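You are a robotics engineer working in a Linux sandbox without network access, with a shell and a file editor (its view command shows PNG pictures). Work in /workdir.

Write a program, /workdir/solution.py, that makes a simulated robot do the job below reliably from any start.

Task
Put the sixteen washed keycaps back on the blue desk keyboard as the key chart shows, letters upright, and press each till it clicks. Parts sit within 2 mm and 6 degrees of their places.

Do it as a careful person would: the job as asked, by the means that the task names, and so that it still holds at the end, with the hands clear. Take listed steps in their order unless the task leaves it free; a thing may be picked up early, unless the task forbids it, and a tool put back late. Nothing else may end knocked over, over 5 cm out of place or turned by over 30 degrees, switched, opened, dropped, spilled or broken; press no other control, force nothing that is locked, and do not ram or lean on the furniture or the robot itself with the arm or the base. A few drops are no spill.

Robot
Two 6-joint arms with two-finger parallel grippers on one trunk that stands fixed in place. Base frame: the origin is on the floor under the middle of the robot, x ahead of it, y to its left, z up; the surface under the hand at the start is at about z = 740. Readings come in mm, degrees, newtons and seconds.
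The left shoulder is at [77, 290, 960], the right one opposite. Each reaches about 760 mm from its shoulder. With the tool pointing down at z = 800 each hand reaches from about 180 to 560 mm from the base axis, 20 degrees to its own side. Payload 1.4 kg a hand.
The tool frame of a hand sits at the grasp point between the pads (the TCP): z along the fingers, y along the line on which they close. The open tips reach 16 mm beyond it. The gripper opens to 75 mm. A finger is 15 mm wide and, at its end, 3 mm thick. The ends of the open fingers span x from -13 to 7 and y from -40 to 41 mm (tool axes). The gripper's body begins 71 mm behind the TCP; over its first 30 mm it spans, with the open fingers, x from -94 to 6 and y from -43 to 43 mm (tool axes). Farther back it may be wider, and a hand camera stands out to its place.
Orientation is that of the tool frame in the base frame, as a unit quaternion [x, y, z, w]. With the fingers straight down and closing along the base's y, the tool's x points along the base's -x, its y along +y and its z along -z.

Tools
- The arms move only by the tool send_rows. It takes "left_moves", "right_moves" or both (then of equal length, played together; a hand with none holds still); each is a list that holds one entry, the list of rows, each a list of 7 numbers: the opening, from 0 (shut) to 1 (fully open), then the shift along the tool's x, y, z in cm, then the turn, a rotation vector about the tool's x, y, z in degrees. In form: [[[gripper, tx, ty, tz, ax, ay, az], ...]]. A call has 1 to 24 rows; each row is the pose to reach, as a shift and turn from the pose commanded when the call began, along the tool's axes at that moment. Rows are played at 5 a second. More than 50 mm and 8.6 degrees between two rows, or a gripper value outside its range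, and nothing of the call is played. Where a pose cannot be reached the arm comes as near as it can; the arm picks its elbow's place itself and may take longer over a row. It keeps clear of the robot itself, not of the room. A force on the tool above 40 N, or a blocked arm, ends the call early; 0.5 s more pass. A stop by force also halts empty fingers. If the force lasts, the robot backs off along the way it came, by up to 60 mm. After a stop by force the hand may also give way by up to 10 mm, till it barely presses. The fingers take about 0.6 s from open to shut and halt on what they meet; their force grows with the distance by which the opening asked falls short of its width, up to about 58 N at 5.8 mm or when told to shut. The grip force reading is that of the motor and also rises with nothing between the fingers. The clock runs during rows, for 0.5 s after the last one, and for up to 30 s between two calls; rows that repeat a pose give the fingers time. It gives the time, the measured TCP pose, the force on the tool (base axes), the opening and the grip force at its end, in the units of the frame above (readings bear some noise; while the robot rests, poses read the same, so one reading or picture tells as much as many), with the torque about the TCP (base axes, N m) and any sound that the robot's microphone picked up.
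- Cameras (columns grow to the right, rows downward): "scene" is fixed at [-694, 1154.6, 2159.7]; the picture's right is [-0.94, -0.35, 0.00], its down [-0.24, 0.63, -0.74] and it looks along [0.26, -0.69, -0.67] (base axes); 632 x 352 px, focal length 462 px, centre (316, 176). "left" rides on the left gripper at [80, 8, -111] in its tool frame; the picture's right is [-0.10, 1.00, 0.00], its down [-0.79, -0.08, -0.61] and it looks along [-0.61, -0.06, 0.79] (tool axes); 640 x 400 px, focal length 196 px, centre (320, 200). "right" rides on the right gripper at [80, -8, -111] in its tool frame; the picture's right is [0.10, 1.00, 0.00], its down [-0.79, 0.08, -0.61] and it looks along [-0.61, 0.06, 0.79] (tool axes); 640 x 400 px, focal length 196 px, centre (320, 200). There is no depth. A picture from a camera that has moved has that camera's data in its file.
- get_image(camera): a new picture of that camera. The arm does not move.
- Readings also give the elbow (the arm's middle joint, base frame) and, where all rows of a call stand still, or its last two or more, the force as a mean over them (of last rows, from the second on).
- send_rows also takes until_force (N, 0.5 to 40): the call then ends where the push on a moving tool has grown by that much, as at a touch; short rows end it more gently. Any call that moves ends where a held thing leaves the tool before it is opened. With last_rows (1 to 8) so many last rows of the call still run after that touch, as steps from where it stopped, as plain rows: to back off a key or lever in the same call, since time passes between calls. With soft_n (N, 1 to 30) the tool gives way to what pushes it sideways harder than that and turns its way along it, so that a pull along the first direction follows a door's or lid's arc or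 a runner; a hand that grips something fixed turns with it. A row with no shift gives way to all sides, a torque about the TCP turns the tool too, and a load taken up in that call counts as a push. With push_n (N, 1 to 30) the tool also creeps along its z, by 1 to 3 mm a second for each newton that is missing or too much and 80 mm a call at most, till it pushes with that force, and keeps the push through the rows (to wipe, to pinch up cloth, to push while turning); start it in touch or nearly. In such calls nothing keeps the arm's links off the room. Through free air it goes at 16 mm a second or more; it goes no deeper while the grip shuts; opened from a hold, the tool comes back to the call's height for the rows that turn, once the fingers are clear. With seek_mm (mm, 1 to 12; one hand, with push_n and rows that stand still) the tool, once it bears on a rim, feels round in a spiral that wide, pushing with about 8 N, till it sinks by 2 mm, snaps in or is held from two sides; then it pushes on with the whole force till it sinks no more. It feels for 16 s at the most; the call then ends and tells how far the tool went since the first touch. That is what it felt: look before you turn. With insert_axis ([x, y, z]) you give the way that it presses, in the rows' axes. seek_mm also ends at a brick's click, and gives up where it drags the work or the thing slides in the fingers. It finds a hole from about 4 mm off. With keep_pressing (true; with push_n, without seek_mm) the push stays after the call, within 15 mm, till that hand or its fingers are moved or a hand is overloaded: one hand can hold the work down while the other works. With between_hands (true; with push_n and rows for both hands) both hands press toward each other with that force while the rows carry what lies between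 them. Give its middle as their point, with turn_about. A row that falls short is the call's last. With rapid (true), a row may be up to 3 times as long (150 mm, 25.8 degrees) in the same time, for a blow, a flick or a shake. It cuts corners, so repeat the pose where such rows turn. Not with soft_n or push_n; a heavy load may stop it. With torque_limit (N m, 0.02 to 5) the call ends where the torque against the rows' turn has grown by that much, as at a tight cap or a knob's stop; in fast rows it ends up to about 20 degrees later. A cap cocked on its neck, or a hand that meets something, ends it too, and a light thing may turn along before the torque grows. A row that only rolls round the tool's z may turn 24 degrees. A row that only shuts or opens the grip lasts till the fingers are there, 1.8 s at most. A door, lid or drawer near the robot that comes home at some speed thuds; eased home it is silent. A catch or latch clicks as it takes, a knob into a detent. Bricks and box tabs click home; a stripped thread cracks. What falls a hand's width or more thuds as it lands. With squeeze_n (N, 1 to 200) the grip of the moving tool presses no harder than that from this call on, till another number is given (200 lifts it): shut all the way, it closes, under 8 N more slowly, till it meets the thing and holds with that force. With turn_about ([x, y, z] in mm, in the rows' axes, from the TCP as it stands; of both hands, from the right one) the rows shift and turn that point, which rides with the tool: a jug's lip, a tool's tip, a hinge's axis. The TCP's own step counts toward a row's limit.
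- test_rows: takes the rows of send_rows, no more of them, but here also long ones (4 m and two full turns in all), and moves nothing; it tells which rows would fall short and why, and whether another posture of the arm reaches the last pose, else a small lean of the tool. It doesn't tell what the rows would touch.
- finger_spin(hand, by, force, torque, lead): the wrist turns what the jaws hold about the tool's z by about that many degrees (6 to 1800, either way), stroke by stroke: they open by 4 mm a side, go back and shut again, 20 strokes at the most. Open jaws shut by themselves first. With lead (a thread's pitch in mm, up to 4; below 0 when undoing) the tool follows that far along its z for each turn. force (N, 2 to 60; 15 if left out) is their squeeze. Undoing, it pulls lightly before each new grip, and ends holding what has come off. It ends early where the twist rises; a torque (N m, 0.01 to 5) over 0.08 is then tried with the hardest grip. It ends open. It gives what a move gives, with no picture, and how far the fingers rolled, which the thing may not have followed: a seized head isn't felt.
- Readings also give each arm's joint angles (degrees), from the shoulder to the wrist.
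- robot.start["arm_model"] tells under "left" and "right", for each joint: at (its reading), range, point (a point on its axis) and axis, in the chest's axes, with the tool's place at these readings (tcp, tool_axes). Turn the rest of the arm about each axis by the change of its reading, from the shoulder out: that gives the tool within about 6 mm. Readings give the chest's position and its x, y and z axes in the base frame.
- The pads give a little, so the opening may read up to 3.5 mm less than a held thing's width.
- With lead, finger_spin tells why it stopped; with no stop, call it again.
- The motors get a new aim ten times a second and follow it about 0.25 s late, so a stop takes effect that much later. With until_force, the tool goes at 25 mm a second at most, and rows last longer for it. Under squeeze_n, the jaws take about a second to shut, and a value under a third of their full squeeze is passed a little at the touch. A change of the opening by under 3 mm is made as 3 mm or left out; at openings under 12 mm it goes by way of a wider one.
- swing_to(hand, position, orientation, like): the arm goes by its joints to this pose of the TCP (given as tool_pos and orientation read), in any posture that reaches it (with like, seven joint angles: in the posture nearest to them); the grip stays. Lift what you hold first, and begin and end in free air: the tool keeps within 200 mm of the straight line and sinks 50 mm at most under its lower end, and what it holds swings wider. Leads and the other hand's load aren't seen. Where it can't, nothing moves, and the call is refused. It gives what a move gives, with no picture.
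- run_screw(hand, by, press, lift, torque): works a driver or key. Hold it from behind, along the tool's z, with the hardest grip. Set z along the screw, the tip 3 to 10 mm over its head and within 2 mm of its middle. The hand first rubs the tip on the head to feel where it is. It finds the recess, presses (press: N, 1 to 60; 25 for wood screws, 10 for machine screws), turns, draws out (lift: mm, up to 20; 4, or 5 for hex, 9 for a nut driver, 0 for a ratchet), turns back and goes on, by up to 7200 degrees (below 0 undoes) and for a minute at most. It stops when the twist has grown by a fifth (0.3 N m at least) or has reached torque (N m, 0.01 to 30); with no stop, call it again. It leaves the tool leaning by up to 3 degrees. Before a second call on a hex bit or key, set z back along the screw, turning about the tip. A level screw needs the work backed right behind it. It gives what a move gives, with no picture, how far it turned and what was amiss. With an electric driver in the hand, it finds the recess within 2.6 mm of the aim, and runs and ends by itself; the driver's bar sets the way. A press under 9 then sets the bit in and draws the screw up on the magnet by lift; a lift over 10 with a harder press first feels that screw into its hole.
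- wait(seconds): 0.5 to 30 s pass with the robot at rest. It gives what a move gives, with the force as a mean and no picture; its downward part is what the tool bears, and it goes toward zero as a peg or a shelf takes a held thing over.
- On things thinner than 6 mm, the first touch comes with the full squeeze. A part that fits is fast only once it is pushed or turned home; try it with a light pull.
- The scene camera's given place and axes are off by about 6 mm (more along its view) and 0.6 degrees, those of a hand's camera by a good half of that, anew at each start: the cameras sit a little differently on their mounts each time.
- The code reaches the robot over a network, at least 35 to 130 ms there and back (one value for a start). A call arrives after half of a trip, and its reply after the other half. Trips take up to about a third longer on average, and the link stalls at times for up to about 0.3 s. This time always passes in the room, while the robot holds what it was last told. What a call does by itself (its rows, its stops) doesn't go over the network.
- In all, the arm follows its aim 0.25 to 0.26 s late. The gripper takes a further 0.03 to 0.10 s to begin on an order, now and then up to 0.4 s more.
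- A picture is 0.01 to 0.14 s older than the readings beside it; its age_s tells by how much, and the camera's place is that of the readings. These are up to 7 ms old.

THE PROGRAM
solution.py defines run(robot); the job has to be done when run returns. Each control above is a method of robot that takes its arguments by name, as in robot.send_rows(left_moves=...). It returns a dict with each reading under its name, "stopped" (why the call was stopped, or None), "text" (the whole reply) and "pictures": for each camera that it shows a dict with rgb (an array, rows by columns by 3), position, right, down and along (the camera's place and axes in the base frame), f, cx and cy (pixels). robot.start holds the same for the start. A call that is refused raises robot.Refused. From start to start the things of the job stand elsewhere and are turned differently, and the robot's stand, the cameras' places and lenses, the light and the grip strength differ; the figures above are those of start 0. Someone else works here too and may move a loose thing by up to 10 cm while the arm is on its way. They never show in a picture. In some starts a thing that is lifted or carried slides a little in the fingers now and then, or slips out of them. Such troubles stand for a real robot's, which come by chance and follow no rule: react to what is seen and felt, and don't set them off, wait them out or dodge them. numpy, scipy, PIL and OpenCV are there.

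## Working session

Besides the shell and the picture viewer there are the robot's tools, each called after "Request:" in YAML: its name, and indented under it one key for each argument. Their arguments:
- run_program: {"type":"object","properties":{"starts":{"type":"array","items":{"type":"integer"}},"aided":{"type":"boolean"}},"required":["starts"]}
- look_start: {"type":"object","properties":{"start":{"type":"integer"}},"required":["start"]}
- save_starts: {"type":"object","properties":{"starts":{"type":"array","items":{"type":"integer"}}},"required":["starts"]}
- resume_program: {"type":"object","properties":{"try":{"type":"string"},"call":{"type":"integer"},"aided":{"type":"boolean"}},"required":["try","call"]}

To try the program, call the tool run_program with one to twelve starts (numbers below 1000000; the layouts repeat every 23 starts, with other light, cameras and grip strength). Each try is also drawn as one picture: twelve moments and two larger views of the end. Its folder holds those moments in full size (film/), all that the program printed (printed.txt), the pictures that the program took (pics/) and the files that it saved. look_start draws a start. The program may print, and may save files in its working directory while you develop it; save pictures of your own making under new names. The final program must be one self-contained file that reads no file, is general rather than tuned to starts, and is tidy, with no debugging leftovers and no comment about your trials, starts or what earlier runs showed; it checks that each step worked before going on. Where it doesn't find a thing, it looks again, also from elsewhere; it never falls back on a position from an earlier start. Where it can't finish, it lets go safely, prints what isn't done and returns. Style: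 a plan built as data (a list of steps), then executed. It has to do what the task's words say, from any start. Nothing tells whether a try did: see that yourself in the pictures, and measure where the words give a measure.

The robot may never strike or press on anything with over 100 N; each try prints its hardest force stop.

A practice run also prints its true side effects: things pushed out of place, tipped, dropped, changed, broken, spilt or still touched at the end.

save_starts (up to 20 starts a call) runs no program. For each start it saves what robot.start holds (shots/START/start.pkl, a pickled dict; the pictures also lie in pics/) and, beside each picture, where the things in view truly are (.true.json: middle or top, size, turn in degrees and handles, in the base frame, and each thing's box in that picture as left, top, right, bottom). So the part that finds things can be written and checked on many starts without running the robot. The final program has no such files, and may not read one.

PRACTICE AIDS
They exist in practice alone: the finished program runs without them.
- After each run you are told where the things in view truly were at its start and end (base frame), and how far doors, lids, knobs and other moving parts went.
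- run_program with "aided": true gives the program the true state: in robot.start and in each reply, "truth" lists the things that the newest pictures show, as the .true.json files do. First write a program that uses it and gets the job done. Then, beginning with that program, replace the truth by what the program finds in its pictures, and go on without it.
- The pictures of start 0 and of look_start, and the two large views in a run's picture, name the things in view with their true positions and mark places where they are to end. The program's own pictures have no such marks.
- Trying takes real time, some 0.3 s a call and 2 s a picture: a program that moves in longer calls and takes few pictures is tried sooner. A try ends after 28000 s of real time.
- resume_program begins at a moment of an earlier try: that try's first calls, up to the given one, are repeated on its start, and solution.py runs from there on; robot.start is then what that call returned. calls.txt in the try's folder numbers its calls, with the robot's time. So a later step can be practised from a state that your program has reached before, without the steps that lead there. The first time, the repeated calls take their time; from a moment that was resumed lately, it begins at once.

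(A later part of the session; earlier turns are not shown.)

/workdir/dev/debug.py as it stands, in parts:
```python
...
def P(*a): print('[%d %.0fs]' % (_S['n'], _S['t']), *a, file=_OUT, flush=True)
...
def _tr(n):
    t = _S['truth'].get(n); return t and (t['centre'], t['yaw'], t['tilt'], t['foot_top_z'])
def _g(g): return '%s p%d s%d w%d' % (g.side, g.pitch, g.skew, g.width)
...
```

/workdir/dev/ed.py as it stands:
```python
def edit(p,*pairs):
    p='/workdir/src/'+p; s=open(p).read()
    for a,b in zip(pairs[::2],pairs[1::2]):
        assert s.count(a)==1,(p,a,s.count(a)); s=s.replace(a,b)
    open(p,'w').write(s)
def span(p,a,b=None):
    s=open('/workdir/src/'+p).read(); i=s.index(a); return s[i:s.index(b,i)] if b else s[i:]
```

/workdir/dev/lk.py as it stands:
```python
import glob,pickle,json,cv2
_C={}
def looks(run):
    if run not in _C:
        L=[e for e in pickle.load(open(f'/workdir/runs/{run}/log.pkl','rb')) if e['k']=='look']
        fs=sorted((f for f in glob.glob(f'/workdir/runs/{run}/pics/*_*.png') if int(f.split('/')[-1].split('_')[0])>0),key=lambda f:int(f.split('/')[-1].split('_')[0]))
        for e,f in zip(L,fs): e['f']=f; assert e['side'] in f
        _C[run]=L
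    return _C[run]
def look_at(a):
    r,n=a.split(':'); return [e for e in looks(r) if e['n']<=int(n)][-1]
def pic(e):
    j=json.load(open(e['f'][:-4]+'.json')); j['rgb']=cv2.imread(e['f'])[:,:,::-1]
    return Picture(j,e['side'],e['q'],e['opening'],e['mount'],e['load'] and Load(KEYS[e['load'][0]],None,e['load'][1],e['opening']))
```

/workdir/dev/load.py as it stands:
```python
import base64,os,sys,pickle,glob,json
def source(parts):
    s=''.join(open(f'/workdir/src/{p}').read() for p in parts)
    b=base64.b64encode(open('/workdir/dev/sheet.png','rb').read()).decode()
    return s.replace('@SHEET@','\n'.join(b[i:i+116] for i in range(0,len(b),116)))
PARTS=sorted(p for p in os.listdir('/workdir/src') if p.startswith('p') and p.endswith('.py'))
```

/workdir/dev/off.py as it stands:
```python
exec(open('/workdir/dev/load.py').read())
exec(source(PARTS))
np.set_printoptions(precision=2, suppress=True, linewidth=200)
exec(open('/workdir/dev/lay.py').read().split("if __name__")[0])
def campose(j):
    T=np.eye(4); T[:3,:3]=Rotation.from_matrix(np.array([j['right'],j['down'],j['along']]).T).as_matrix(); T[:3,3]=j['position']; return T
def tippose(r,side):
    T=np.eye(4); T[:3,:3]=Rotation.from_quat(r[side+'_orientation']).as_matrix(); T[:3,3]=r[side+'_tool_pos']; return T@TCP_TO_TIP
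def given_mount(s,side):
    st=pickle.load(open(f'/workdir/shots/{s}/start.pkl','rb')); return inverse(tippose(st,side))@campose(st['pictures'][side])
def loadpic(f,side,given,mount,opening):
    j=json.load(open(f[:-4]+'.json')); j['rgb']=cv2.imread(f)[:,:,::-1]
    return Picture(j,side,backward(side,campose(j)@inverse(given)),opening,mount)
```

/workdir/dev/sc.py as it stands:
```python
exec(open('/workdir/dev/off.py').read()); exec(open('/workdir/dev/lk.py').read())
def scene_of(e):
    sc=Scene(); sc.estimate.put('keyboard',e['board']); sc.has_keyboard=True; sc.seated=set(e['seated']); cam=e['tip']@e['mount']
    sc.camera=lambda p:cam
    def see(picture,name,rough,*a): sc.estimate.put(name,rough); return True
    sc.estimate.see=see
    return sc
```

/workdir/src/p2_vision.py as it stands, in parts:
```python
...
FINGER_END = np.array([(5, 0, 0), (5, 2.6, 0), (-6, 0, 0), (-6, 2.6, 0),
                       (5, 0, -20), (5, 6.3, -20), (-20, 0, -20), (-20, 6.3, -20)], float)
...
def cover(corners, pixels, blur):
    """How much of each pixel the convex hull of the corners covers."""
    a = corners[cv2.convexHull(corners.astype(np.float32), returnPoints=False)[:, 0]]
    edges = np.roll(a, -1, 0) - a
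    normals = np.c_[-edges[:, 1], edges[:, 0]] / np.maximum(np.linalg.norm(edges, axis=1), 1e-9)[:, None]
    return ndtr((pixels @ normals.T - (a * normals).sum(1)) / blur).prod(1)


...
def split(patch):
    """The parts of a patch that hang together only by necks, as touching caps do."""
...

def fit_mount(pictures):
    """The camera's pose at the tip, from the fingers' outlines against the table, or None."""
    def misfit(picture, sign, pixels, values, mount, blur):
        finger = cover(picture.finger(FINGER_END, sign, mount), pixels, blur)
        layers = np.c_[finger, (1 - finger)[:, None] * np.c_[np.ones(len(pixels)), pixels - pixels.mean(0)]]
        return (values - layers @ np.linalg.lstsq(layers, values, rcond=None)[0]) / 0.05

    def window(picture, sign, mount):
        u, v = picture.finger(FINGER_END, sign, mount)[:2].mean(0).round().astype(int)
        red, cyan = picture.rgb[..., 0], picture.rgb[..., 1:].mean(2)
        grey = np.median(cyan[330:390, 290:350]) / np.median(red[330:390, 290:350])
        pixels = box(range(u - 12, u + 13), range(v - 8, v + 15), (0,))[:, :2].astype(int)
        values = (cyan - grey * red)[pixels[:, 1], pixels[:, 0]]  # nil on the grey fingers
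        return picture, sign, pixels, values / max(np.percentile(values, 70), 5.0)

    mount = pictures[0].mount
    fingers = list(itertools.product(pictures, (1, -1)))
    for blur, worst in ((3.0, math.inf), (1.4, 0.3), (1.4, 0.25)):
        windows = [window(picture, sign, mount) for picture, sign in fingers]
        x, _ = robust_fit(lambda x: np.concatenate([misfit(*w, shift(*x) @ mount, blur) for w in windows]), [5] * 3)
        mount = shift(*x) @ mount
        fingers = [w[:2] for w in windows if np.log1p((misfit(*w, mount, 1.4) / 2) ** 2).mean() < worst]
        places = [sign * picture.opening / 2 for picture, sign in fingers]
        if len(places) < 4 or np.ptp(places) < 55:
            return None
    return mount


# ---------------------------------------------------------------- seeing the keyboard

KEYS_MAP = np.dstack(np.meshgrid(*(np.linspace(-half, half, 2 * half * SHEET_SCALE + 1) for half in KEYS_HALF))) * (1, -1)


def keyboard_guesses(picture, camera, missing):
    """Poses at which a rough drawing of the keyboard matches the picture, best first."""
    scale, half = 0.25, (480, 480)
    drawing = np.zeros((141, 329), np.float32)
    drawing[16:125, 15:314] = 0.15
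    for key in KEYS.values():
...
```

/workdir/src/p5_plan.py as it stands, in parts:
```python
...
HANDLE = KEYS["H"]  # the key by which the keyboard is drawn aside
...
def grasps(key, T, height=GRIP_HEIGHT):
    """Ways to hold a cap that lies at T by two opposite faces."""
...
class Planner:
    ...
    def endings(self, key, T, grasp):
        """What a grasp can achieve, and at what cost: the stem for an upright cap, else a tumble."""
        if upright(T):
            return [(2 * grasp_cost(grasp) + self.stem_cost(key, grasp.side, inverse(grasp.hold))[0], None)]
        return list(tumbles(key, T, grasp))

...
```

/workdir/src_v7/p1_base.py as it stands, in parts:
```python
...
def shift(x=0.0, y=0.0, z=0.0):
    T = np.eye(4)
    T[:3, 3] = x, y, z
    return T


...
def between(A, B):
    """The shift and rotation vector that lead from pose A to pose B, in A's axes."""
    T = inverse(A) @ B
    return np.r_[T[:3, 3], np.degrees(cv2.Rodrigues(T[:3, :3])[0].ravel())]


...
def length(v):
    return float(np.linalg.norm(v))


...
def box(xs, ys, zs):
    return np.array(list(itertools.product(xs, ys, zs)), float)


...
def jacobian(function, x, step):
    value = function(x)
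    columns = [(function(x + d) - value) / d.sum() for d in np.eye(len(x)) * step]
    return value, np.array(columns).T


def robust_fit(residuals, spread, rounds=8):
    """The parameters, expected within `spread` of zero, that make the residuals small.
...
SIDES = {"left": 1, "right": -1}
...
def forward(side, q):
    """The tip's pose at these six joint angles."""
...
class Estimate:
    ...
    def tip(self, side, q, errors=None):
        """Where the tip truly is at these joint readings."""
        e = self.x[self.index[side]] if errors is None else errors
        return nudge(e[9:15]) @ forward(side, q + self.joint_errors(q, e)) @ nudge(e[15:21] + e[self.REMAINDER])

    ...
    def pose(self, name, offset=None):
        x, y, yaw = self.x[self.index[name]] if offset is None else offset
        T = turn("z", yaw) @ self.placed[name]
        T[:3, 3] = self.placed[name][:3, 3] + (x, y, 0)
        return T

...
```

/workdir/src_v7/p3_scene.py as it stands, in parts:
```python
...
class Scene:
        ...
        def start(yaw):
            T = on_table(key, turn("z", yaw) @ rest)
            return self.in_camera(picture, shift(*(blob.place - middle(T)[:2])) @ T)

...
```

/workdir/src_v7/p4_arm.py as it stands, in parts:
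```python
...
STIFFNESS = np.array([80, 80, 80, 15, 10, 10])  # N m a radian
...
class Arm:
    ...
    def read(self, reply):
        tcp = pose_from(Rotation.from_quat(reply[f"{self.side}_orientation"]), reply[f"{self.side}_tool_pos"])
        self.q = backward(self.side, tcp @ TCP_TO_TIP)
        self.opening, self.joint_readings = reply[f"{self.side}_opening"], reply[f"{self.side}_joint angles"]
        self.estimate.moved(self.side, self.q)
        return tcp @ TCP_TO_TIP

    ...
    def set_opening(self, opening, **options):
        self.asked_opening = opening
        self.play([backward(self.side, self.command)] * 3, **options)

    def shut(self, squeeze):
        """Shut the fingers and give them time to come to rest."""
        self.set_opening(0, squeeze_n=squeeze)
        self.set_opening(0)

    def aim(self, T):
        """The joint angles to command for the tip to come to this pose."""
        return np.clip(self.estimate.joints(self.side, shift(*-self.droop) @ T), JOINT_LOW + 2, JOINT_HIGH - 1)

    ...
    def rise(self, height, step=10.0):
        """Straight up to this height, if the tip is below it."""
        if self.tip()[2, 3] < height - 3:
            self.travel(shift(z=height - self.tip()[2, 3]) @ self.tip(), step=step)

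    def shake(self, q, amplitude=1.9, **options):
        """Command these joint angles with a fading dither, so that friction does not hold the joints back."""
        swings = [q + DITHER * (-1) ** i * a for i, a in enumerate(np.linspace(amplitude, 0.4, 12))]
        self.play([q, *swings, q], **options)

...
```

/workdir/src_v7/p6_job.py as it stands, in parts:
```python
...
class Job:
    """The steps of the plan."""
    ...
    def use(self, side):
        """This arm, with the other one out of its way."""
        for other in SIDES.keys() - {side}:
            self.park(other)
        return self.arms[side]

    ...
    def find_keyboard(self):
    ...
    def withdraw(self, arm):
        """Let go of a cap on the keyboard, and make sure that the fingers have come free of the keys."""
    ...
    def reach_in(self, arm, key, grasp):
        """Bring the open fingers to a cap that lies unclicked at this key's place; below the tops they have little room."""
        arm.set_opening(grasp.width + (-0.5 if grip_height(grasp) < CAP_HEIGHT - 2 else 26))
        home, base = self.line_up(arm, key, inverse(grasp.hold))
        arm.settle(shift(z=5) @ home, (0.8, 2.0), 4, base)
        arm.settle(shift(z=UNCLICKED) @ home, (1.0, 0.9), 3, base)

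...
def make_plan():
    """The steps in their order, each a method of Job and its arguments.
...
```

View /workdir/v/a.png

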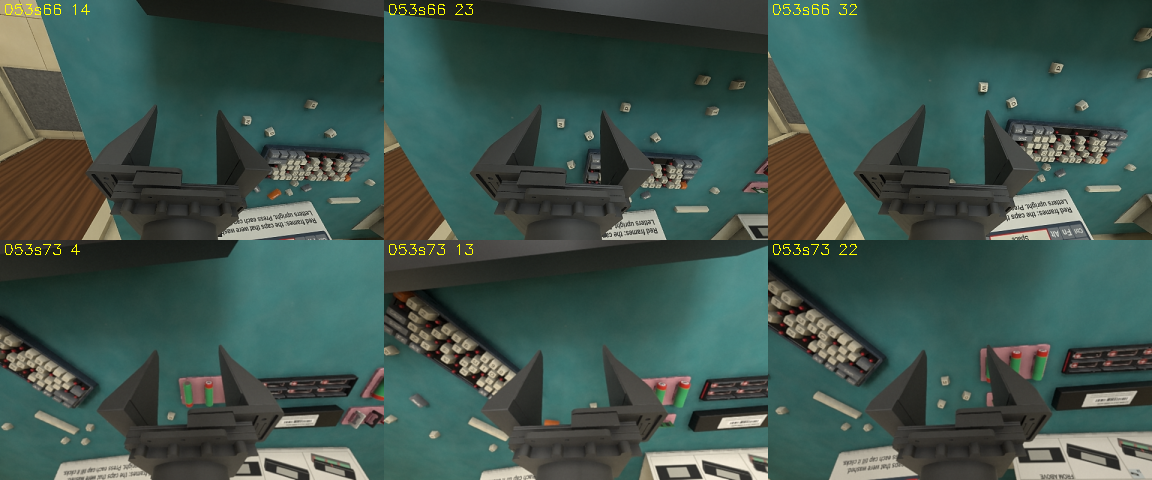

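```bash
cd /workdir; cat > /tmp/g1.py <<'EOF'
exec(open('/workdir/dev/sc.py').read())
import sys
def dbg(pictures, show=None):
    def misfit(picture, sign, pixels, values, mount, blur):
        finger = cover(picture.finger(FINGER_END, sign, mount), pixels, blur)
        layers = np.c_[finger, (1 - finger)[:, None] * np.c_[np.ones(len(pixels)), pixels - pixels.mean(0)]]
        return (values - layers @ np.linalg.lstsq(layers, values, rcond=None)[0]) / 0.05
    def window(picture, sign, mount):
        u, v = picture.finger(FINGER_END, sign, mount)[:2].mean(0).round().astype(int)
        red, cyan = picture.rgb[..., 0], picture.rgb[..., 1:].mean(2)
        grey = np.median(cyan[330:390, 290:350]) / np.median(red[330:390, 290:350])
        pixels = box(range(u - 12, u + 13), range(v - 8, v + 15), (0,))[:, :2].astype(int)
        values = (cyan - grey * red)[pixels[:, 1], pixels[:, 0]]
        return picture, sign, pixels, values / max(np.percentile(values, 70), 5.0)
    mount = pictures[0].mount; m0=mount
    fingers = list(itertools.product(pictures, (1, -1)))
    for blur, worst in ((3.0, math.inf), (1.4, 0.3), (1.4, 0.25)):
        windows = [window(picture, sign, mount) for picture, sign in fingers]
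        x, _ = robust_fit(lambda x: np.concatenate([misfit(*w, shift(*x) @ mount, blur) for w in windows]), [5] * 3)
        mount = shift(*x) @ mount
        print('  ',blur,(mount-m0)[:3,3],np.array([np.log1p((misfit(*w, mount, 1.4) / 2) ** 2).mean() for w in windows]))
    if show:
        ims=[]
        for p,sign,px,val in windows:
            a=val.reshape(25,23).T; r=misfit(p,sign,px,val,mount,1.4).reshape(25,23).T*0.05
            ims.append(np.vstack([a,0.5+r*2]))
        return np.hstack(ims)
rows=[]
for run,side in (('053_start66','right'),('053_start73','left'),('053_start39','left')):
    L=[e for e in looks(run) if e['side']==side][:8]
    for i in (0,4)[:1+(run!='053_start39')]:
        print(run,i,[round(pic(e).table_level) for e in L[i:i+4]],[e['opening'] for e in L[i:i+4]])
        rows.append(dbg([pic(e) for e in L[i:i+4]],True))
cv2.imwrite('/workdir/v/a.png',cv2.resize(np.clip(np.vstack(rows)*200,0,255).astype(np.uint8),None,fx=4,fy=4,interpolation=cv2.INTER_NEAREST))
EOF
python3 /tmp/g1.py
```

```text
053_start66 0 [82, 92, 91, 80] [75.1, 58.1, 42.2, 25.9]
   3.0 [-6.78  0.31  1.77] [1.01 0.79 0.89 0.83 0.88 0.9  1.   1.14]
   1.4 [-8.07  0.71  6.39] [0.38 0.28 0.35 0.26 0.3  0.26 0.26 0.32]
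   1.4 [-9.36  1.19  9.99] [0.59 0.4  0.58 0.37 0.54 0.35 0.49 0.43]
053_start66 4 [84, 84, 88, 83] [74.7, 57.7, 41.4, 25.5]
   3.0 [-5.76  0.71  3.79] [1.13 0.77 1.12 0.72 1.07 0.76 1.01 0.96]
   1.4 [-7.34  1.87  6.05] [0.82 0.51 0.78 0.49 0.73 0.45 0.67 0.45]
   1.4 [-6.48  2.86  8.17] [0.7  0.48 0.63 0.47 0.58 0.41 0.53 0.41]
053_start73 0 [94, 94, 96, 100] [75.0, 57.9, 42.0, 26.1]
   3.0 [-6.25  0.81 15.42] [1.06 0.17 1.05 0.11 1.   0.32 0.93 0.48]
   1.4 [-7.31  0.35 17.78] [0.92 0.6  1.08 0.1  1.12 0.36 1.1  0.76]
   1.4 [-7.7  0.1 18.4] [0.88 0.64 0.98 0.1  1.09 0.4  1.11 0.82]
053_start73 4 [104, 94, 98, 90] [74.7, 57.9, 41.7, 25.8]
   3.0 [-6.52  0.81 15.6 ] [1.14 0.13 1.05 0.1  1.   0.32 0.97 0.51]
   1.4 [-7.37  0.28 17.86] [1.06 0.51 1.07 0.11 1.1  0.45 1.22 0.9 ]
   1.4 [-7.76  0.03 18.48] [1.03 0.55 1.   0.11 1.07 0.49 1.23 0.96]
053_start39 0 [86, 82, 84, 82] [75.0, 58.0, 42.0, 26.0]
   3.0 [ 3.73 -0.27  2.55] [0.24 0.18 0.19 0.19 0.12 0.16 0.14 0.11]
   1.4 [ 2.85 -0.41  3.49] [0.1  0.13 0.11 0.16 0.13 0.17 0.16 0.12]
   1.4 [ 2.85 -0.41  3.51] [0.1  0.13 0.11 0.15 0.12 0.17 0.15 0.13]
```

View /workdir/v/a.png

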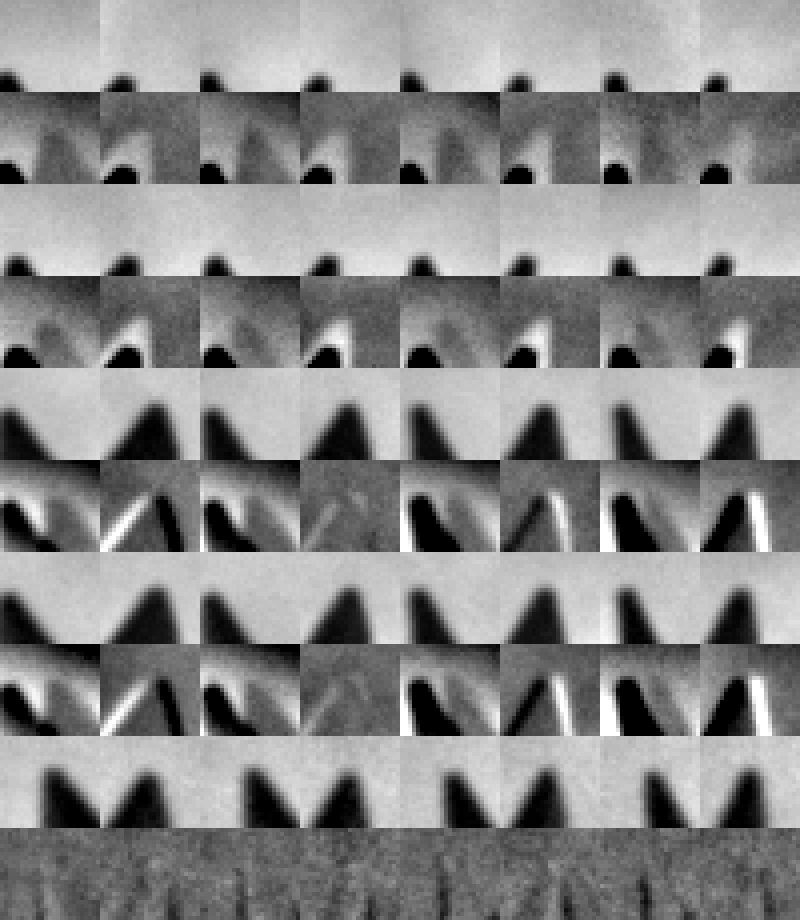

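```bash
cd /workdir; cat > /tmp/e1.py <<'EOF'
exec(open('/workdir/dev/ed.py').read())
edit('p2_vision.py','''    mount = pictures[0].mount
    fingers = list(itertools.product(pictures, (1, -1)))
    for blur, worst in ((3.0, math.inf), (1.4, 0.3), (1.4, 0.25)):
''','''    def rough_misfit(mount):
        windows = (window(picture, sign, mount) for picture, sign in fingers)
        return sum(np.abs(values - 1 + cover(picture.finger(FINGER_END, sign, mount), pixels, 1.4)).clip(0, 1).sum()
                   for picture, sign, pixels, values in windows)

    fingers = list(itertools.product(pictures, (1, -1)))
    mount = min((shift(*x) @ pictures[0].mount for x in box(range(-10, 11), range(-8, 9), (0,))), key=rough_misfit)
    for blur, worst in ((2.0, math.inf), (1.4, 0.3), (1.4, 0.25)):
''')
EOF
cat dev/ed.py; python3 /tmp/e1.py; cat > /tmp/g2.py <<'EOF'
exec(open('/workdir/dev/sc.py').read())
import time,os
from multiprocessing import Pool
def one(run):
    out=[]
    try: LL=looks(run)
    except Exception as e: return out
    for side in SIDES:
        L=[e for e in LL if e['side']==side]
        if len(L)<5 or [round(e['opening']/4) for e in L[:1]]!=[19] or abs(L[3]['opening']-26)>2: continue
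        ps=[pic(e) for e in L[:4]]; t=time.time()
        m=fit_mount(ps); old=L[-1]['mount']
        out.append((run,side,None if m is None else (m-ps[0].mount)[:3,3],(old-ps[0].mount)[:3,3],time.time()-t))
    return out
runs=sorted(r for r in os.listdir('/workdir/runs') if r[:3]>='030' and os.path.exists(f'/workdir/runs/{r}/log.pkl'))
seen={}
for r in runs: seen[r.split('start')[-1]]=r
with Pool(4) as p: res=sum(p.map(one,list(seen.values())),[])
print(len(res),'time',np.mean([r[4] for r in res]))
for r in res:
    if r[2] is None or length(r[2]-r[3])>0.3: print(r[:4])
a=np.array([r[2] for r in res if r[2] is not None]); print(a.mean(0),a.std(0),a.min(0),a.max(0))
EOF
nproc; python3 /tmp/g2.py
```

```text
def edit(p,*pairs):
    p='/workdir/src/'+p; s=open(p).read()
    for a,b in zip(pairs[::2],pairs[1::2]):
        assert s.count(a)==1,(p,a,s.count(a)); s=s.replace(a,b)
    open(p,'w').write(s)
def span(p,a,b=None):
    s=open('/workdir/src/'+p).read(); i=s.index(a); return s[i:s.index(b,i)] if b else s[i:]
2
66 time 24.01404615604516
('053_start66', 'right', array([1.71, 5.84, 4.08]), array([0., 0., 0.]))
('053_start73', 'left', array([0.68, 4.78, 4.68]), array([0., 0., 0.]))
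[0.49 0.35 0.56] [2.26 1.91 3.2 ] [-4.78 -3.84 -6.57] [4.68 5.84 6.55]
```

```bash
cd /workdir; cat > /tmp/e1.py <<'EOF'
exec(open('/workdir/dev/ed.py').read())
edit('p2_vision.py',span('p2_vision.py','def fit_mount','# ---------------------------------------------------------------- seeing the keyboard'),'''def fit_mount(pictures):
    """The camera's pose at the tip, from the fingers' outlines against the table, or None."""
    around = box(range(-12, 13), range(-8, 15), (0,))[:, :2].astype(int)

    def colourfulness(picture):
        """An image that is nil on the grey fingers."""
        red, cyan = picture.rgb[..., 0], picture.rgb[..., 1:].mean(2)
        return cyan - red * np.median(cyan[330:390, 290:350]) / np.median(red[330:390, 290:350])

    def window(picture, sign, mount):
        pixels = around + picture.finger(FINGER_END, sign, mount)[:2].mean(0).round().astype(int)
        values = images[picture][pixels[:, 1], pixels[:, 0]]
        return picture, sign, pixels, values / max(np.percentile(values, 70), 5.0)

    def rough_misfit(picture, sign, pixels, values, mount):
        return np.abs(values - 1 + cover(picture.finger(FINGER_END, sign, mount), pixels, 1.4)).clip(0, 1).sum()

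    def misfit(picture, sign, pixels, values, mount, blur):
        finger = cover(picture.finger(FINGER_END, sign, mount), pixels, blur)
        layers = np.c_[finger, (1 - finger)[:, None] * np.c_[np.ones(len(pixels)), pixels - pixels.mean(0)]]
        return (values - layers @ np.linalg.lstsq(layers, values, rcond=None)[0]) / 0.05

    images = {picture: colourfulness(picture) for picture in pictures}
    fingers = list(itertools.product(pictures, (1, -1)))
    mounts = [shift(*x) @ pictures[0].mount for x in box(range(-12, 13, 2), range(-10, 11, 2), (0,))]
    mount = min(mounts, key=lambda mount: sum(rough_misfit(*window(*finger, mount), mount) for finger in fingers))
    for blur, worst in ((2.5, math.inf), (1.4, 0.3), (1.4, 0.25)):
        windows = [window(*finger, mount) for finger in fingers]
        x, _ = robust_fit(lambda x: np.concatenate([misfit(*w, shift(*x) @ mount, blur) for w in windows]), [5] * 3)
        mount = shift(*x) @ mount
        fingers = [w[:2] for w in windows if np.log1p((misfit(*w, mount, 1.4) / 2) ** 2).mean() < worst]
        places = [sign * picture.opening / 2 for picture, sign in fingers]
        if len(places) < 4 or np.ptp(places) < 55:
            return None
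    return mount


''')
EOF
python3 /tmp/e1.py; sed -i 's/Pool(4)/Pool(2)/' /tmp/g2.py; time python3 /tmp/g2.py
```

```text
66 time 0.3365865512327714
('053_start66', 'right', array([1.71, 5.84, 4.08]), array([0., 0., 0.]))
('053_start73', 'left', array([0.68, 4.78, 4.68]), array([0., 0., 0.]))
[0.49 0.35 0.56] [2.26 1.91 3.2 ] [-4.78 -3.84 -6.57] [4.69 5.84 6.55]
real	0m15.345s
user	0m27.407s
sys	0m0.527s
```

```bash
cd /workdir; grep -n -A22 "  draw " runs/053_start27/out.txt | cut -c1-210 | head -70; cat dev/x9.py; cat dev/build.py
```

```text
328:[401 906s]   draw left p12 s0 w18 [36.  0.] ([289.0, 2.0, 753.0], 38.0, 0, [740.0, 766.0])
329-[401 906s]   reach left p12 s0 w18 h 7 -5 0
330-[404 912s]     see keyboard 25 True tip change [ 0.33 -0.21  0.56] 0.17 deg
331-[405 916s]     settle True [-0.64  0.48  1.33] droop [-0.21  1.65 -1.02]
332-[406 916s]     see keyboard 18 True tip change [-1.67 -0.09 -0.48] 0.18 deg
333-[407 919s]     settle True [ 0.08  0.29 -0.52] droop [-0.18  1.75 -1.2 ]
334-[408 919s]     see keyboard 22 True tip change [ 0.86 -0.1   0.16] 0.03 deg
335-[410 926s]     settle True [-0.38  0.02  0.44] droop [-0.    2.05 -0.91]
336-[411 930s]     settle True [-0.18 -0.24 -0.73] droop [-0.06  1.96 -1.17]
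337-[413 932s]     shut 15.3
338-[414 935s]     settle False [-5.76  0.5   0.33] droop [-4.1   2.31 -0.94]
339-[415 939s]     settle False [-11.79   0.59   0.51] droop [-10.     2.72  -0.58]
340-[416 942s]     settle False [-16.2    2.23   1.82] droop [-10.     4.28   0.69]
341-[417 944s]    ! ['stopped in row 4 (left hand): the held thing left the tool; the commanded pose is now the measured one']
342-[417 944s]   X draw_keyboard Trouble stopped in row 4 (left hand): the held thing left the tool; the commanded pose is now the measured one
343-[418 945s]   move 0.8 insert right p-12 s0 w18 stem
344-[419 946s]     anchor True
345-[420 951s]   pick Tab right p-12 s0 w18 [ 414. -392.  740.] 55 tilt 0
346-[423 957s]     see Tab 4 True tip change [ 1.16 -0.56  0.26] 0.05 deg
347-[425 964s]     settle True [ 0.34  0.25 -0.57] droop [ 0.58  2.57 -1.92]
348-[426 964s]     see Tab 4 True tip change [0.09 0.46 0.09] 0.03 deg
349-[427 968s]     settle True [ 0.87 -0.11  0.44] droop [ 0.88  2.53 -1.76]
350-[428 968s]     see Tab 4 True tip change [-0.02 -0.35  0.01] 0.22 deg
def _run(robot):
    job=Job(robot); sc=job.scene
    for step,*a in make_plan()[:6]: step(job,*a)
    def tr(n): return _tr(n)
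    for i,name in enumerate(['Space','W','R','Y','P','D','G','K','C','B','Back','Enter']):
        if name not in sc.lying: continue
        key=KEYS[name]; T=sc.pose(name); _S['step']=name
        lean=(0,20,45,33)[i%4]; force=(4,4,4,2,2,2,7,7,7,4,4,4)[i]; best=[]
        for side,roll,ang in itertools.product(SIDES,(0,90,-90),range(0,360,45)):
            x,y,_=middle(T)-SHOULDER[side]
            hand=turn('z',math.degrees(math.atan2(y,x)))@turn('y',-lean)@turn('z',roll)@DOWN
            f=apply(hand,hand_points(0)[:6]); low=f[f[:,2]<f[:,2].min()+0.1].mean(0)
            hand[:3,3]=middle(T)+(0,0,5.5)-low
            g=Grasp(side,inverse(T)@hand,0,lean,0); way=np.array([math.cos(math.radians(ang)),math.sin(math.radians(ang))])*40; goal=shift(*way)@T
            if job.planner.is_way_free(key,T,goal): best.append((job.planner.pick_cost(key,T,g)+job.planner.pick_cost(key,goal,g)+0.3*np.random.rand(),g,way,roll))
        if not cheapest(best,1): continue
        _,g,way,roll=min(best,key=first); arm=job.use(g.side)
        try:
            job.hover_over(arm,key,g); job.close_in(arm,key,g,4,(1.5,1.5)); t0=tr(name)
            start=pick_pose(sc.pose(name),g)
            for s in np.linspace(0,1,5):
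                arm.push(shift(*way*s)@start,force); 
            d=arm.tip()[:3,3]-start[:3,3]
            arm.shake(arm.aim(shift(z=12)@arm.tip()),1.2); arm.rise(800); arm.look(); t1=tr(name)
            P('RESULT',name,'lean',lean,'roll',roll,'F',force,'way',way.round(),'tip',d.round(1),'cap',t0 and t1 and ((np.array(t1[0])-t0[0]).round(),round(t1[1]-t0[1]),t1[2]))
            sc.lying.discard(name)
        except Trouble as e: P('RESULT',name,e); arm.rise(800)
exec(open('/workdir/dev/load.py').read())
s=source(PARTS)
if 'final' not in sys.argv:
    s+=open('/workdir/dev/debug.py').read()
    for f in sys.argv[1:]: s+='\n'+open(f).read()
open('/workdir/solution.py','w').write(s); compile(s,'s','exec'); print(len(s.split('\n')),'lines')
```

```bash
cd /workdir; cat > dev/x10.py <<'EOF'
def _run(robot):
    job=Job(robot); sc=job.scene
    for step,*a in make_plan()[:5]: step(job,*a)
    for axis,sign,sq in ((0,1,14),(1,-1,14),(0,-1,30),(1,1,30)):
        B=sc.pose('keyboard'); way=B[:2,axis]*sign*25
        opts=[(job.planner.endings(HANDLE,np.eye(4),g)[0][0],g) for g in grasps(HANDLE,np.eye(4)) if abs(g.hold[axis,1])>0.7]
        c,g=min(opts,key=first); arm=job.use(g.side)
        try:
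            job.reach_in(arm,HANDLE,g); t0=_tr('keyboard'); arm.shut(sq); start=arm.tip(); d0=arm.droop
            for s in np.linspace(0.2,1.8,9):
                arm.shake(arm.aim(shift(*way*s)@start),1.3)
                P('RESULT step',round(25*s),(arm.tip()-start)[:3,3].round(1),_S['reply'][arm.side+'_contact_force'],arm.opening)
                if length((arm.tip()-start)[:2,3])>23: break
            arm.shake(arm.aim(shift(z=start[2,3]-arm.tip()[2,3])@arm.tip()),1.3)
            job.withdraw(arm)
        except Trouble as e: P('RESULT',e); arm.set_opening(18); arm.rise(800)
        job.find_keyboard()
        P('RESULT',axis,sign,sq,_g(g),way.round(),t0,_tr('keyboard'))
EOF
python3 dev/build.py dev/x10.py
```

```text
2169 lines
```

Request:
run_program:
  starts: [27,66]
  aided: true

```text
start 27: the program ran to its end; ended at 303 s after 148 calls; force stops 0; side effects: none; picture: runs/054_start27/film.png
truly, at the start (base frame, mm): blue desk keyboard middle [289.0, 2.0, 753.0], turned 38.0 degrees; three keycap middle [301.0, -249.0, 745.0], turned 63.0 degrees; seven keycap middle [595.0, 0.0, 745.0], turned 105.0 degrees; back keycap middle [386.0, -188.0, 745.0], turned 16.0 degrees; tab keycap middle [437.0, -388.0, 745.0], turned 55.0 degrees; letter w keycap middle [513.0, -220.0, 745.0], turned -95.0 degrees; letter r keycap middle [576.0, 351.0, 745.0], turned 115.0 degrees; letter y keycap middle [514.0, 237.0, 745.0], turned 151.0 degrees; letter p keycap middle [252.0, -166.0, 745.0], turned -77.0 degrees; letter d keycap middle [490.0, 304.0, 745.0], turned -115.0 degrees; letter g keycap middle [588.0, -67.0, 745.0], turned 117.0 degrees; letter k keycap middle [246.0, -204.0, 745.0], turned -63.0 degrees; enter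 keycap middle [495.0, 137.0, 745.0], turned -103.0 degrees; letter c keycap middle [528.0, 46.0, 745.0], turned -103.0 degrees; letter b keycap middle [443.0, -309.0, 745.0], turned -151.0 degrees; letter m keycap middle [442.0, 256.0, 745.0], turned 94.0 degrees
truly, at the end (base frame, mm): blue desk keyboard middle [289.0, 2.0, 753.0], turned 38.0 degrees; three keycap middle [301.0, -249.0, 745.0], turned 63.0 degrees; seven keycap middle [595.0, 0.0, 745.0], turned 105.0 degrees; back keycap middle [386.0, -188.0, 745.0], turned 16.0 degrees; tab keycap middle [437.0, -388.0, 745.0], turned 55.0 degrees; letter w keycap middle [513.0, -220.0, 745.0], turned -95.0 degrees; letter r keycap middle [576.0, 351.0, 745.0], turned 115.0 degrees; letter y keycap middle [514.0, 237.0, 745.0], turned 151.0 degrees; letter p keycap middle [252.0, -166.0, 745.0], turned -77.0 degrees; letter d keycap middle [490.0, 304.0, 745.0], turned -115.0 degrees; letter g keycap middle [588.0, -67.0, 745.0], turned 117.0 degrees; letter k keycap middle [246.0, -204.0, 745.0], turned -63.0 degrees; enter keycap middle [495.0, 137.0, 745.0], turned -103.0 degrees; letter c keycap middle [528.0, 46.0, 745.0], turned -103.0 degrees; letter m keycap middle [442.0, 256.0, 745.0], turned 94.0 degrees; space bar middle [504.0, -45.0, 745.0], turned -135.0 degrees

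start 66: the program ran to its end; ended at 354 s after 152 calls; force stops 0; side effects: none; picture: runs/054_start66/film.png
truly, at the start (base frame, mm): blue desk keyboard middle [440.0, -24.0, 753.0], turned -92.0 degrees; three keycap middle [434.0, -210.0, 745.0], turned -63.0 degrees; seven keycap middle [267.0, 93.0, 745.0], turned 14.0 degrees; back keycap middle [546.0, -145.0, 745.0], turned -139.0 degrees; tab keycap middle [548.0, 31.0, 745.0], turned 130.0 degrees; letter w keycap middle [317.0, -240.0, 745.0], turned 2.0 degrees; letter r keycap middle [209.0, 115.0, 745.0], turned 12.0 degrees; letter y keycap middle [205.0, 37.0, 745.0], turned -94.0 degrees; letter p keycap middle [271.0, -105.0, 745.0], turned 176.0 degrees; letter d keycap middle [523.0, 251.0, 745.0], turned -11.0 degrees; letter g keycap middle [344.0, -173.0, 745.0], turned -58.0 degrees; letter k keycap middle [342.0, -12.0, 745.0], turned 138.0 degrees; enter keycap middle [579.0, -69.0, 745.0], turned -33.0 degrees; letter c keycap middle [569.0, -21.0, 745.0], turned 126.0 degrees; letter b keycap middle [588.0, -290.0, 745.0], turned -144.0 degrees; letter m keycap middle [524.0, -23.0, 745.0], turned -12.0 degrees
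truly, at the end (base frame, mm): blue desk keyboard middle [440.0, -24.0, 753.0], turned -92.0 degrees; three keycap middle [434.0, -210.0, 745.0], turned -63.0 degrees; seven keycap middle [267.0, 93.0, 745.0], turned 14.0 degrees; back keycap middle [546.0, -145.0, 745.0], turned -139.0 degrees; tab keycap middle [548.0, 31.0, 745.0], turned 130.0 degrees; letter w keycap middle [317.0, -240.0, 745.0], turned 2.0 degrees; letter r keycap middle [209.0, 115.0, 745.0], turned 12.0 degrees; letter y keycap middle [205.0, 37.0, 745.0], turned -94.0 degrees; letter p keycap middle [271.0, -105.0, 745.0], turned 176.0 degrees; letter d keycap middle [523.0, 251.0, 745.0], turned -11.0 degrees; letter g keycap middle [344.0, -173.0, 745.0], turned -58.0 degrees; letter k keycap middle [342.0, -12.0, 745.0], turned 138.0 degrees; enter keycap middle [579.0, -69.0, 745.0], turned -33.0 degrees; letter c keycap middle [569.0, -21.0, 745.0], turned 126.0 degrees; letter m keycap middle [524.0, -23.0, 745.0], turned -12.0 degrees; space bar middle [618.0, 219.0, 745.0], turned -89.0 degrees
```

```bash
cd /workdir; grep -h RESULT runs/054_start*/out.txt | cut -c1-170 | awk '/step/{i++; if(i%2==0) next} {print}'
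```

```text
[66 112s] RESULT step 5 [1.3 0.9 0. ] [-0.7, -0.4, -0.3] 14.9
[68 119s] RESULT step 15 [1.8 1.5 0.1] [-1.3, -1.5, -0.5] 14.8
[70 126s] RESULT step 25 [2.3 2.  0.5] [-3.0, -2.8, -0.1] 14.6
[72 132s] RESULT stopped in row 9 (left hand): the held thing left the tool; the commanded pose is now the measured one
[78 138s] RESULT 0 1 14 left p20 s0 w18 [20. 15.] ([289.0, 2.0, 753.0], 38.0, 0, [740.0, 766.0]) ([289.0, 2.0, 753.0], 38.0, 0, [740.0, 766.0])
[97 189s] RESULT stopped in row 4 (left hand): the held thing left the tool; the commanded pose is now the measured one
[103 199s] RESULT 1 -1 14 left p12 s0 w18 [ 15. -20.] ([289.0, 2.0, 753.0], 38.0, 0, [740.0, 766.0]) ([289.0, 2.0, 753.0], 38.0, 0, [740.0, 766.0])
[114 226s] RESULT step 5 [-1.5 -0.9  0.1] [1.0, 0.1, -0.6] 14.2
[116 232s] RESULT step 15 [-2.8 -1.7  0.6] [2.0, 0.9, -0.8] 14.2
[118 239s] RESULT step 25 [-3.  -2.2  1. ] [3.6, 1.7, 0.6] 14.0
[120 244s] RESULT stopped in row 5 (left hand): the held thing left the tool; the commanded pose is now the measured one
[126 251s] RESULT 0 -1 30 left p20 s0 w18 [-20. -15.] ([289.0, 2.0, 753.0], 38.0, 0, [740.0, 766.0]) ([289.0, 2.0, 753.0], 38.0, 0, [740.0, 766.0])
[138 282s] RESULT step 5 [-0.3 -0.   0.3] [3.2, -4.6, 0.0] 14.2
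[140 288s] RESULT step 15 [-1.2  1.9 -0. ] [2.2, -2.8, 0.3] 14.0
[142 294s] RESULT stopped in row 6 (left hand): the held thing left the tool; the commanded pose is now the measured one
[148 303s] RESULT 1 1 30 left p12 s0 w18 [-15.  20.] ([289.0, 2.0, 753.0], 38.0, 0, [740.0, 766.0]) ([289.0, 2.0, 753.0], 38.0, 0, [740.0, 766.0])
[62 123s] RESULT step 5 [ 0.3 -1.3  0. ] [-0.6, 0.5, 0.2] 14.4
[64 130s] RESULT step 15 [ 0.4 -2.1  0.5] [-1.9, 0.1, 0.0] 14.4
[66 136s] RESULT stopped in row 11 (right hand): the held thing left the tool; the commanded pose is now the measured one
[73 150s] RESULT 0 1 14 right p20 s0 w18 [ -1. -25.] ([440.0, -24.0, 753.0], -92.0, 0, [740.0, 766.0]) ([440.0, -24.0, 753.0], -92.0, 0, [740.0, 766.0])
[85 182s] RESULT step 5 [ 0.1 -0.4  0.3] [-0.4, 0.0, -0.1] 14.4
[87 188s] RESULT stopped in row 11 (right hand): the held thing left the tool; the commanded pose is now the measured one
[93 197s] RESULT 1 -1 14 right p12 s0 w18 [-25.   1.] ([440.0, -24.0, 753.0], -92.0, 0, [740.0, 766.0]) ([440.0, -24.0, 753.0], -92.0, 0, [740.0, 766.0])
[113 256s] RESULT step 5 [-1.3  1.9 -0.1] [-3.9, -3.1, 0.7] 14.4
[115 263s] RESULT step 15 [-1.6  3.2  0.2] [-0.6, -3.0, 1.9] 14.4
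[117 270s] RESULT step 25 [-1.6  3.9  0.7] [-3.1, -6.4, 0.0] 14.1
[119 276s] RESULT step 35 [-1.9  4.8  1.4] [2.3, -3.1, 1.5] 14.1
[121 282s] RESULT stopped in row 7 (right hand): the held thing left the tool; the commanded pose is now the measured one
[127 292s] RESULT 0 -1 30 right p20 s0 w18 [ 1. 25.] ([440.0, -24.0, 753.0], -92.0, 0, [740.0, 766.0]) ([440.0, -24.0, 753.0], -92.0, 0, [740.0, 766.0])
[139 323s] RESULT step 5 [ 1.  -0.8 -0.1] [0.1, 0.3, 0.3] 14.4
[141 330s] RESULT step 15 [ 2.1 -1.3  0.6] [2.9, 3.0, 0.9] 14.4
[143 337s] RESULT step 25 [ 2.5 -1.7  0.7] [-4.4, -0.8, 0.9] 14.1
[145 344s] RESULT step 35 [ 3.4 -1.8  1.1] [0.8, 4.8, 2.9] 14.1
[146 345s] RESULT stopped in row 4 (right hand): the held thing left the tool; the commanded pose is now the measured one
[152 354s] RESULT 1 1 30 right p12 s0 w18 [25. -1.] ([440.0, -24.0, 753.0], -92.0, 0, [740.0, 766.0]) ([440.0, -24.0, 753.0], -92.0, 0, [740.0, 766.0])
```

```bash
cd /workdir; cat > dev/x10.py <<'EOF'
def pushv(side,q,force):
    _, J = jacobian(lambda angles: forward(side, angles)[:3, 3], q, 0.01)
    return q + force @ J * math.degrees(1) ** 2 / 1000 / STIFFNESS
def _run(robot):
    job=Job(robot); sc=job.scene
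    for step,*a in make_plan()[:5]: step(job,*a)
    for axis,sign,sq,down in ((0,1,30,0),(1,-1,30,0),(0,-1,55,1),(1,1,55,1)):
        B=sc.pose('keyboard'); d=B[:3,axis]*sign
        opts=[(job.planner.endings(HANDLE,np.eye(4),g)[0][0],g) for g in grasps(HANDLE,np.eye(4)) if abs(g.hold[axis,1])>0.7]
        c,g=min(opts,key=first); arm=job.use(g.side)
        try:
            job.reach_in(arm,HANDLE,g); t0=_tr('keyboard'); arm.shut(sq); start=arm.tip(); F=2; last=0
            for i in range(14):
                gone=(arm.tip()-start)[:3,3]@d
                if gone>22: break
                if gone-last<3: F+=1.5
                last=gone
                arm.shake(pushv(arm.side,arm.aim(shift(*d*min(gone+5,25))@start),F*d-(0,0,down)),1.3)
                P('RESULT step',F,(arm.tip()-start)[:3,3].round(1),between(start,arm.tip())[3:].round(1),_S['reply'][arm.side+'_contact_force'],arm.opening)
            arm.shake(arm.aim(shift(*(arm.tip()-start)[:2,3])@start),1.3)
            job.withdraw(arm)
        except Trouble as e: P('RESULT',e); arm.set_opening(18); arm.rise(800)
        job.find_keyboard()
        P('RESULT',axis,sign,sq,_g(g),d.round(1),t0,_tr('keyboard'))
EOF
python3 dev/build.py dev/x10.py
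```

```text
2175 lines
```

Request:
run_program:
  starts: [27]
  aided: true

```text
start 27: the program ran to its end; ended at 318 s after 155 calls; force stops 0; side effects: none; picture: runs/055_start27/film.png
truly, at the start (base frame, mm): blue desk keyboard middle [289.0, 2.0, 753.0], turned 38.0 degrees; three keycap middle [301.0, -249.0, 745.0], turned 63.0 degrees; seven keycap middle [595.0, 0.0, 745.0], turned 105.0 degrees; back keycap middle [386.0, -188.0, 745.0], turned 16.0 degrees; tab keycap middle [437.0, -388.0, 745.0], turned 55.0 degrees; letter w keycap middle [513.0, -220.0, 745.0], turned -95.0 degrees; letter r keycap middle [576.0, 351.0, 745.0], turned 115.0 degrees; letter y keycap middle [514.0, 237.0, 745.0], turned 151.0 degrees; letter p keycap middle [252.0, -166.0, 745.0], turned -77.0 degrees; letter d keycap middle [490.0, 304.0, 745.0], turned -115.0 degrees; letter g keycap middle [588.0, -67.0, 745.0], turned 117.0 degrees; letter k keycap middle [246.0, -204.0, 745.0], turned -63.0 degrees; enter keycap middle [495.0, 137.0, 745.0], turned -103.0 degrees; letter c keycap middle [528.0, 46.0, 745.0], turned -103.0 degrees; letter b keycap middle [443.0, -309.0, 745.0], turned -151.0 degrees; letter m keycap middle [442.0, 256.0, 745.0], turned 94.0 degrees
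truly, at the end (base frame, mm): blue desk keyboard middle [263.0, 79.0, 753.0], turned 21.0 degrees; three keycap middle [301.0, -249.0, 745.0], turned 63.0 degrees; seven keycap middle [595.0, 0.0, 745.0], turned 105.0 degrees; back keycap middle [386.0, -188.0, 745.0], turned 16.0 degrees; tab keycap middle [437.0, -388.0, 745.0], turned 55.0 degrees; letter w keycap middle [513.0, -220.0, 745.0], turned -95.0 degrees; letter r keycap middle [576.0, 351.0, 745.0], turned 115.0 degrees; letter y keycap middle [514.0, 237.0, 745.0], turned 151.0 degrees; letter p keycap middle [252.0, -166.0, 745.0], turned -77.0 degrees; letter d keycap middle [490.0, 304.0, 745.0], turned -115.0 degrees; letter g keycap middle [588.0, -67.0, 745.0], turned 117.0 degrees; letter k keycap middle [246.0, -204.0, 745.0], turned -63.0 degrees; enter keycap middle [495.0, 137.0, 745.0], turned -103.0 degrees; letter c keycap middle [528.0, 46.0, 745.0], turned -103.0 degrees; letter b keycap middle [443.0, -309.0, 745.0], turned -151.0 degrees; letter m keycap middle [442.0, 256.0, 745.0], turned 94.0 degrees
```

```bash
cd /workdir; grep -h RESULT runs/055_start*/out.txt | cut -c1-170
```

```text
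[71 121s] RESULT step 3.5 [1.5 1.6 0. ] [ 0.7 -0.1 -0.1] [-4.3, -1.4, 0.8] 14.2
[72 124s] RESULT step 5.0 [2.5 2.2 0. ] [ 0.6  0.  -0.2] [-3.4, -5.4, 0.4] 14.2
[73 127s] RESULT step 6.5 [5.1 4.6 0.1] [ 0.4  0.3 -0.3] [-5.4, -4.6, -0.3] 14.0
[74 131s] RESULT step 6.5 [7.  6.3 0.5] [ 0.6  0.  -0.2] [-3.4, -5.3, -0.6] 14.0
[75 134s] RESULT step 8.0 [12.9 11.2  0.4] [-0.4  0.5 -0.1] [-6.9, -2.0, 1.0] 13.9
[76 136s] RESULT stopped in row 5 (left hand): the held thing left the tool; the commanded pose is now the measured one
[82 143s] RESULT 0 1 30 left p20 s0 w18 [0.8 0.6 0. ] ([261.0, 75.0, 753.0], 21.0, 0, [740.0, 766.0]) ([272.0, 85.0, 753.0], 21.0, 0, [740.0, 766.0])
[94 174s] RESULT step 3.5 [ 0.  -2.8  0. ] [-1.   0.4 -0.2] [0.9, 2.8, -0.3] 14.2
[95 177s] RESULT step 5.0 [ 0.4 -3.2  0.4] [-1.3  0.6 -0.4] [-1.9, 5.9, -0.1] 14.0
[96 181s] RESULT step 6.5 [ 1.  -4.8  0.4] [-1.3  0.5 -0.6] [-1.5, 4.6, -2.0] 14.0
[97 184s] RESULT stopped in row 13 (left hand): the held thing left the tool; the commanded pose is now the measured one
[103 193s] RESULT 1 -1 30 left p-12 s0 w18 [ 0.3 -0.9 -0. ] ([272.0, 85.0, 753.0], 21.0, 0, [740.0, 766.0]) ([275.0, 76.0, 753.0], 22.0, 0, [740.0, 766.0])
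[115 222s] RESULT step 3.5 [-2.1 -1.5  0.2] [-0.3  0.1  0.2] [4.6, 1.7, 2.1] 13.9
[116 226s] RESULT step 5.0 [-3.  -1.9  0.1] [-0.8 -0.   0.5] [3.7, 4.0, 0.1] 13.9
[117 229s] RESULT step 6.5 [-3.6 -2.   0.4] [-0.9  0.1  0.3] [7.0, 3.1, 0.5] 13.9
[118 232s] RESULT step 8.0 [-4.1 -2.2  0.5] [-0.9 -0.1  0.3] [8.1, 2.8, 0.6] 13.9
[119 236s] RESULT step 9.5 [-8.3 -4.1  0.6] [-0.2 -0.3  0.2] [7.6, 4.4, 2.8] 13.7
[120 239s] RESULT step 9.5 [-10.8  -5.2   0.9] [-0.4 -0.3  0.3] [6.7, 5.3, 2.2] 13.5
[121 241s] RESULT stopped in row 6 (left hand): the held thing left the tool; the commanded pose is now the measured one
[127 248s] RESULT 0 -1 55 left p20 s0 w18 [-0.9 -0.4 -0. ] ([275.0, 76.0, 753.0], 22.0, 0, [740.0, 766.0]) ([266.0, 71.0, 753.0], 22.0, 0, [740.0, 766.0])
[141 284s] RESULT step 3.5 [ 0.4  2.8 -0.5] [ 0.5 -0.1  0.3] [0.2, -3.5, 1.0] 14.0
[142 287s] RESULT step 5.0 [ 0.2  3.2 -0.2] [ 0.9 -0.3  0.5] [-0.2, -4.8, 2.0] 14.0
[143 290s] RESULT step 6.5 [ 0.2  3.6 -0.2] [ 0.8 -0.3  0.4] [2.0, -6.5, 2.2] 13.9
[144 294s] RESULT step 8.0 [-0.4  3.9 -0.5] [ 0.8 -0.4  0.6] [3.1, -7.6, 1.9] 13.9
[145 297s] RESULT step 9.5 [-0.5  4.9 -0.4] [ 1.  -0.6  0.6] [2.7, -6.3, 2.2] 13.9
[146 300s] RESULT step 11.0 [-1.   6.5 -0.3] [ 0.9 -0.4  0.8] [1.6, -8.1, 2.9] 13.7
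[147 304s] RESULT step 12.5 [-1.9  9.4 -0.2] [ 0.9 -0.4  1.2] [1.8, -9.2, 1.5] 13.7
[148 307s] RESULT step 12.5 [-3.3 11.1 -0.3] [ 0.9 -0.3  1.3] [4.1, -8.9, 4.8] 13.5
[149 309s] RESULT stopped in row 5 (left hand): the held thing left the tool; the commanded pose is now the measured one
[155 318s] RESULT 1 1 55 left p-12 s0 w18 [-0.4  0.9  0. ] ([266.0, 71.0, 753.0], 22.0, 0, [740.0, 766.0]) ([263.0, 79.0, 753.0], 21.0, 0, [740.0, 766.0])
```

```bash
cd /workdir; python3 - <<'EOF'
s=open('dev/x10.py').read()
s=s.replace("arm.shut(sq); ","").replace("-(0,0,down)),1.3)","-(0,0,down)),1.3,squeeze_n=sq)").replace("((0,1,30,0),(1,-1,30,0),(0,-1,55,1),(1,1,55,1))","((0,1,20,0),(1,-1,20,0),(0,-1,20,1),(1,1,20,1))").replace("job.withdraw(arm)","arm.shake(arm.aim(shift(z=12)@arm.tip()),1.2); arm.rise(800)")
open('dev/x10.py','w').write(s)
EOF
python3 dev/build.py dev/x10.py
```

```text
2175 lines
```

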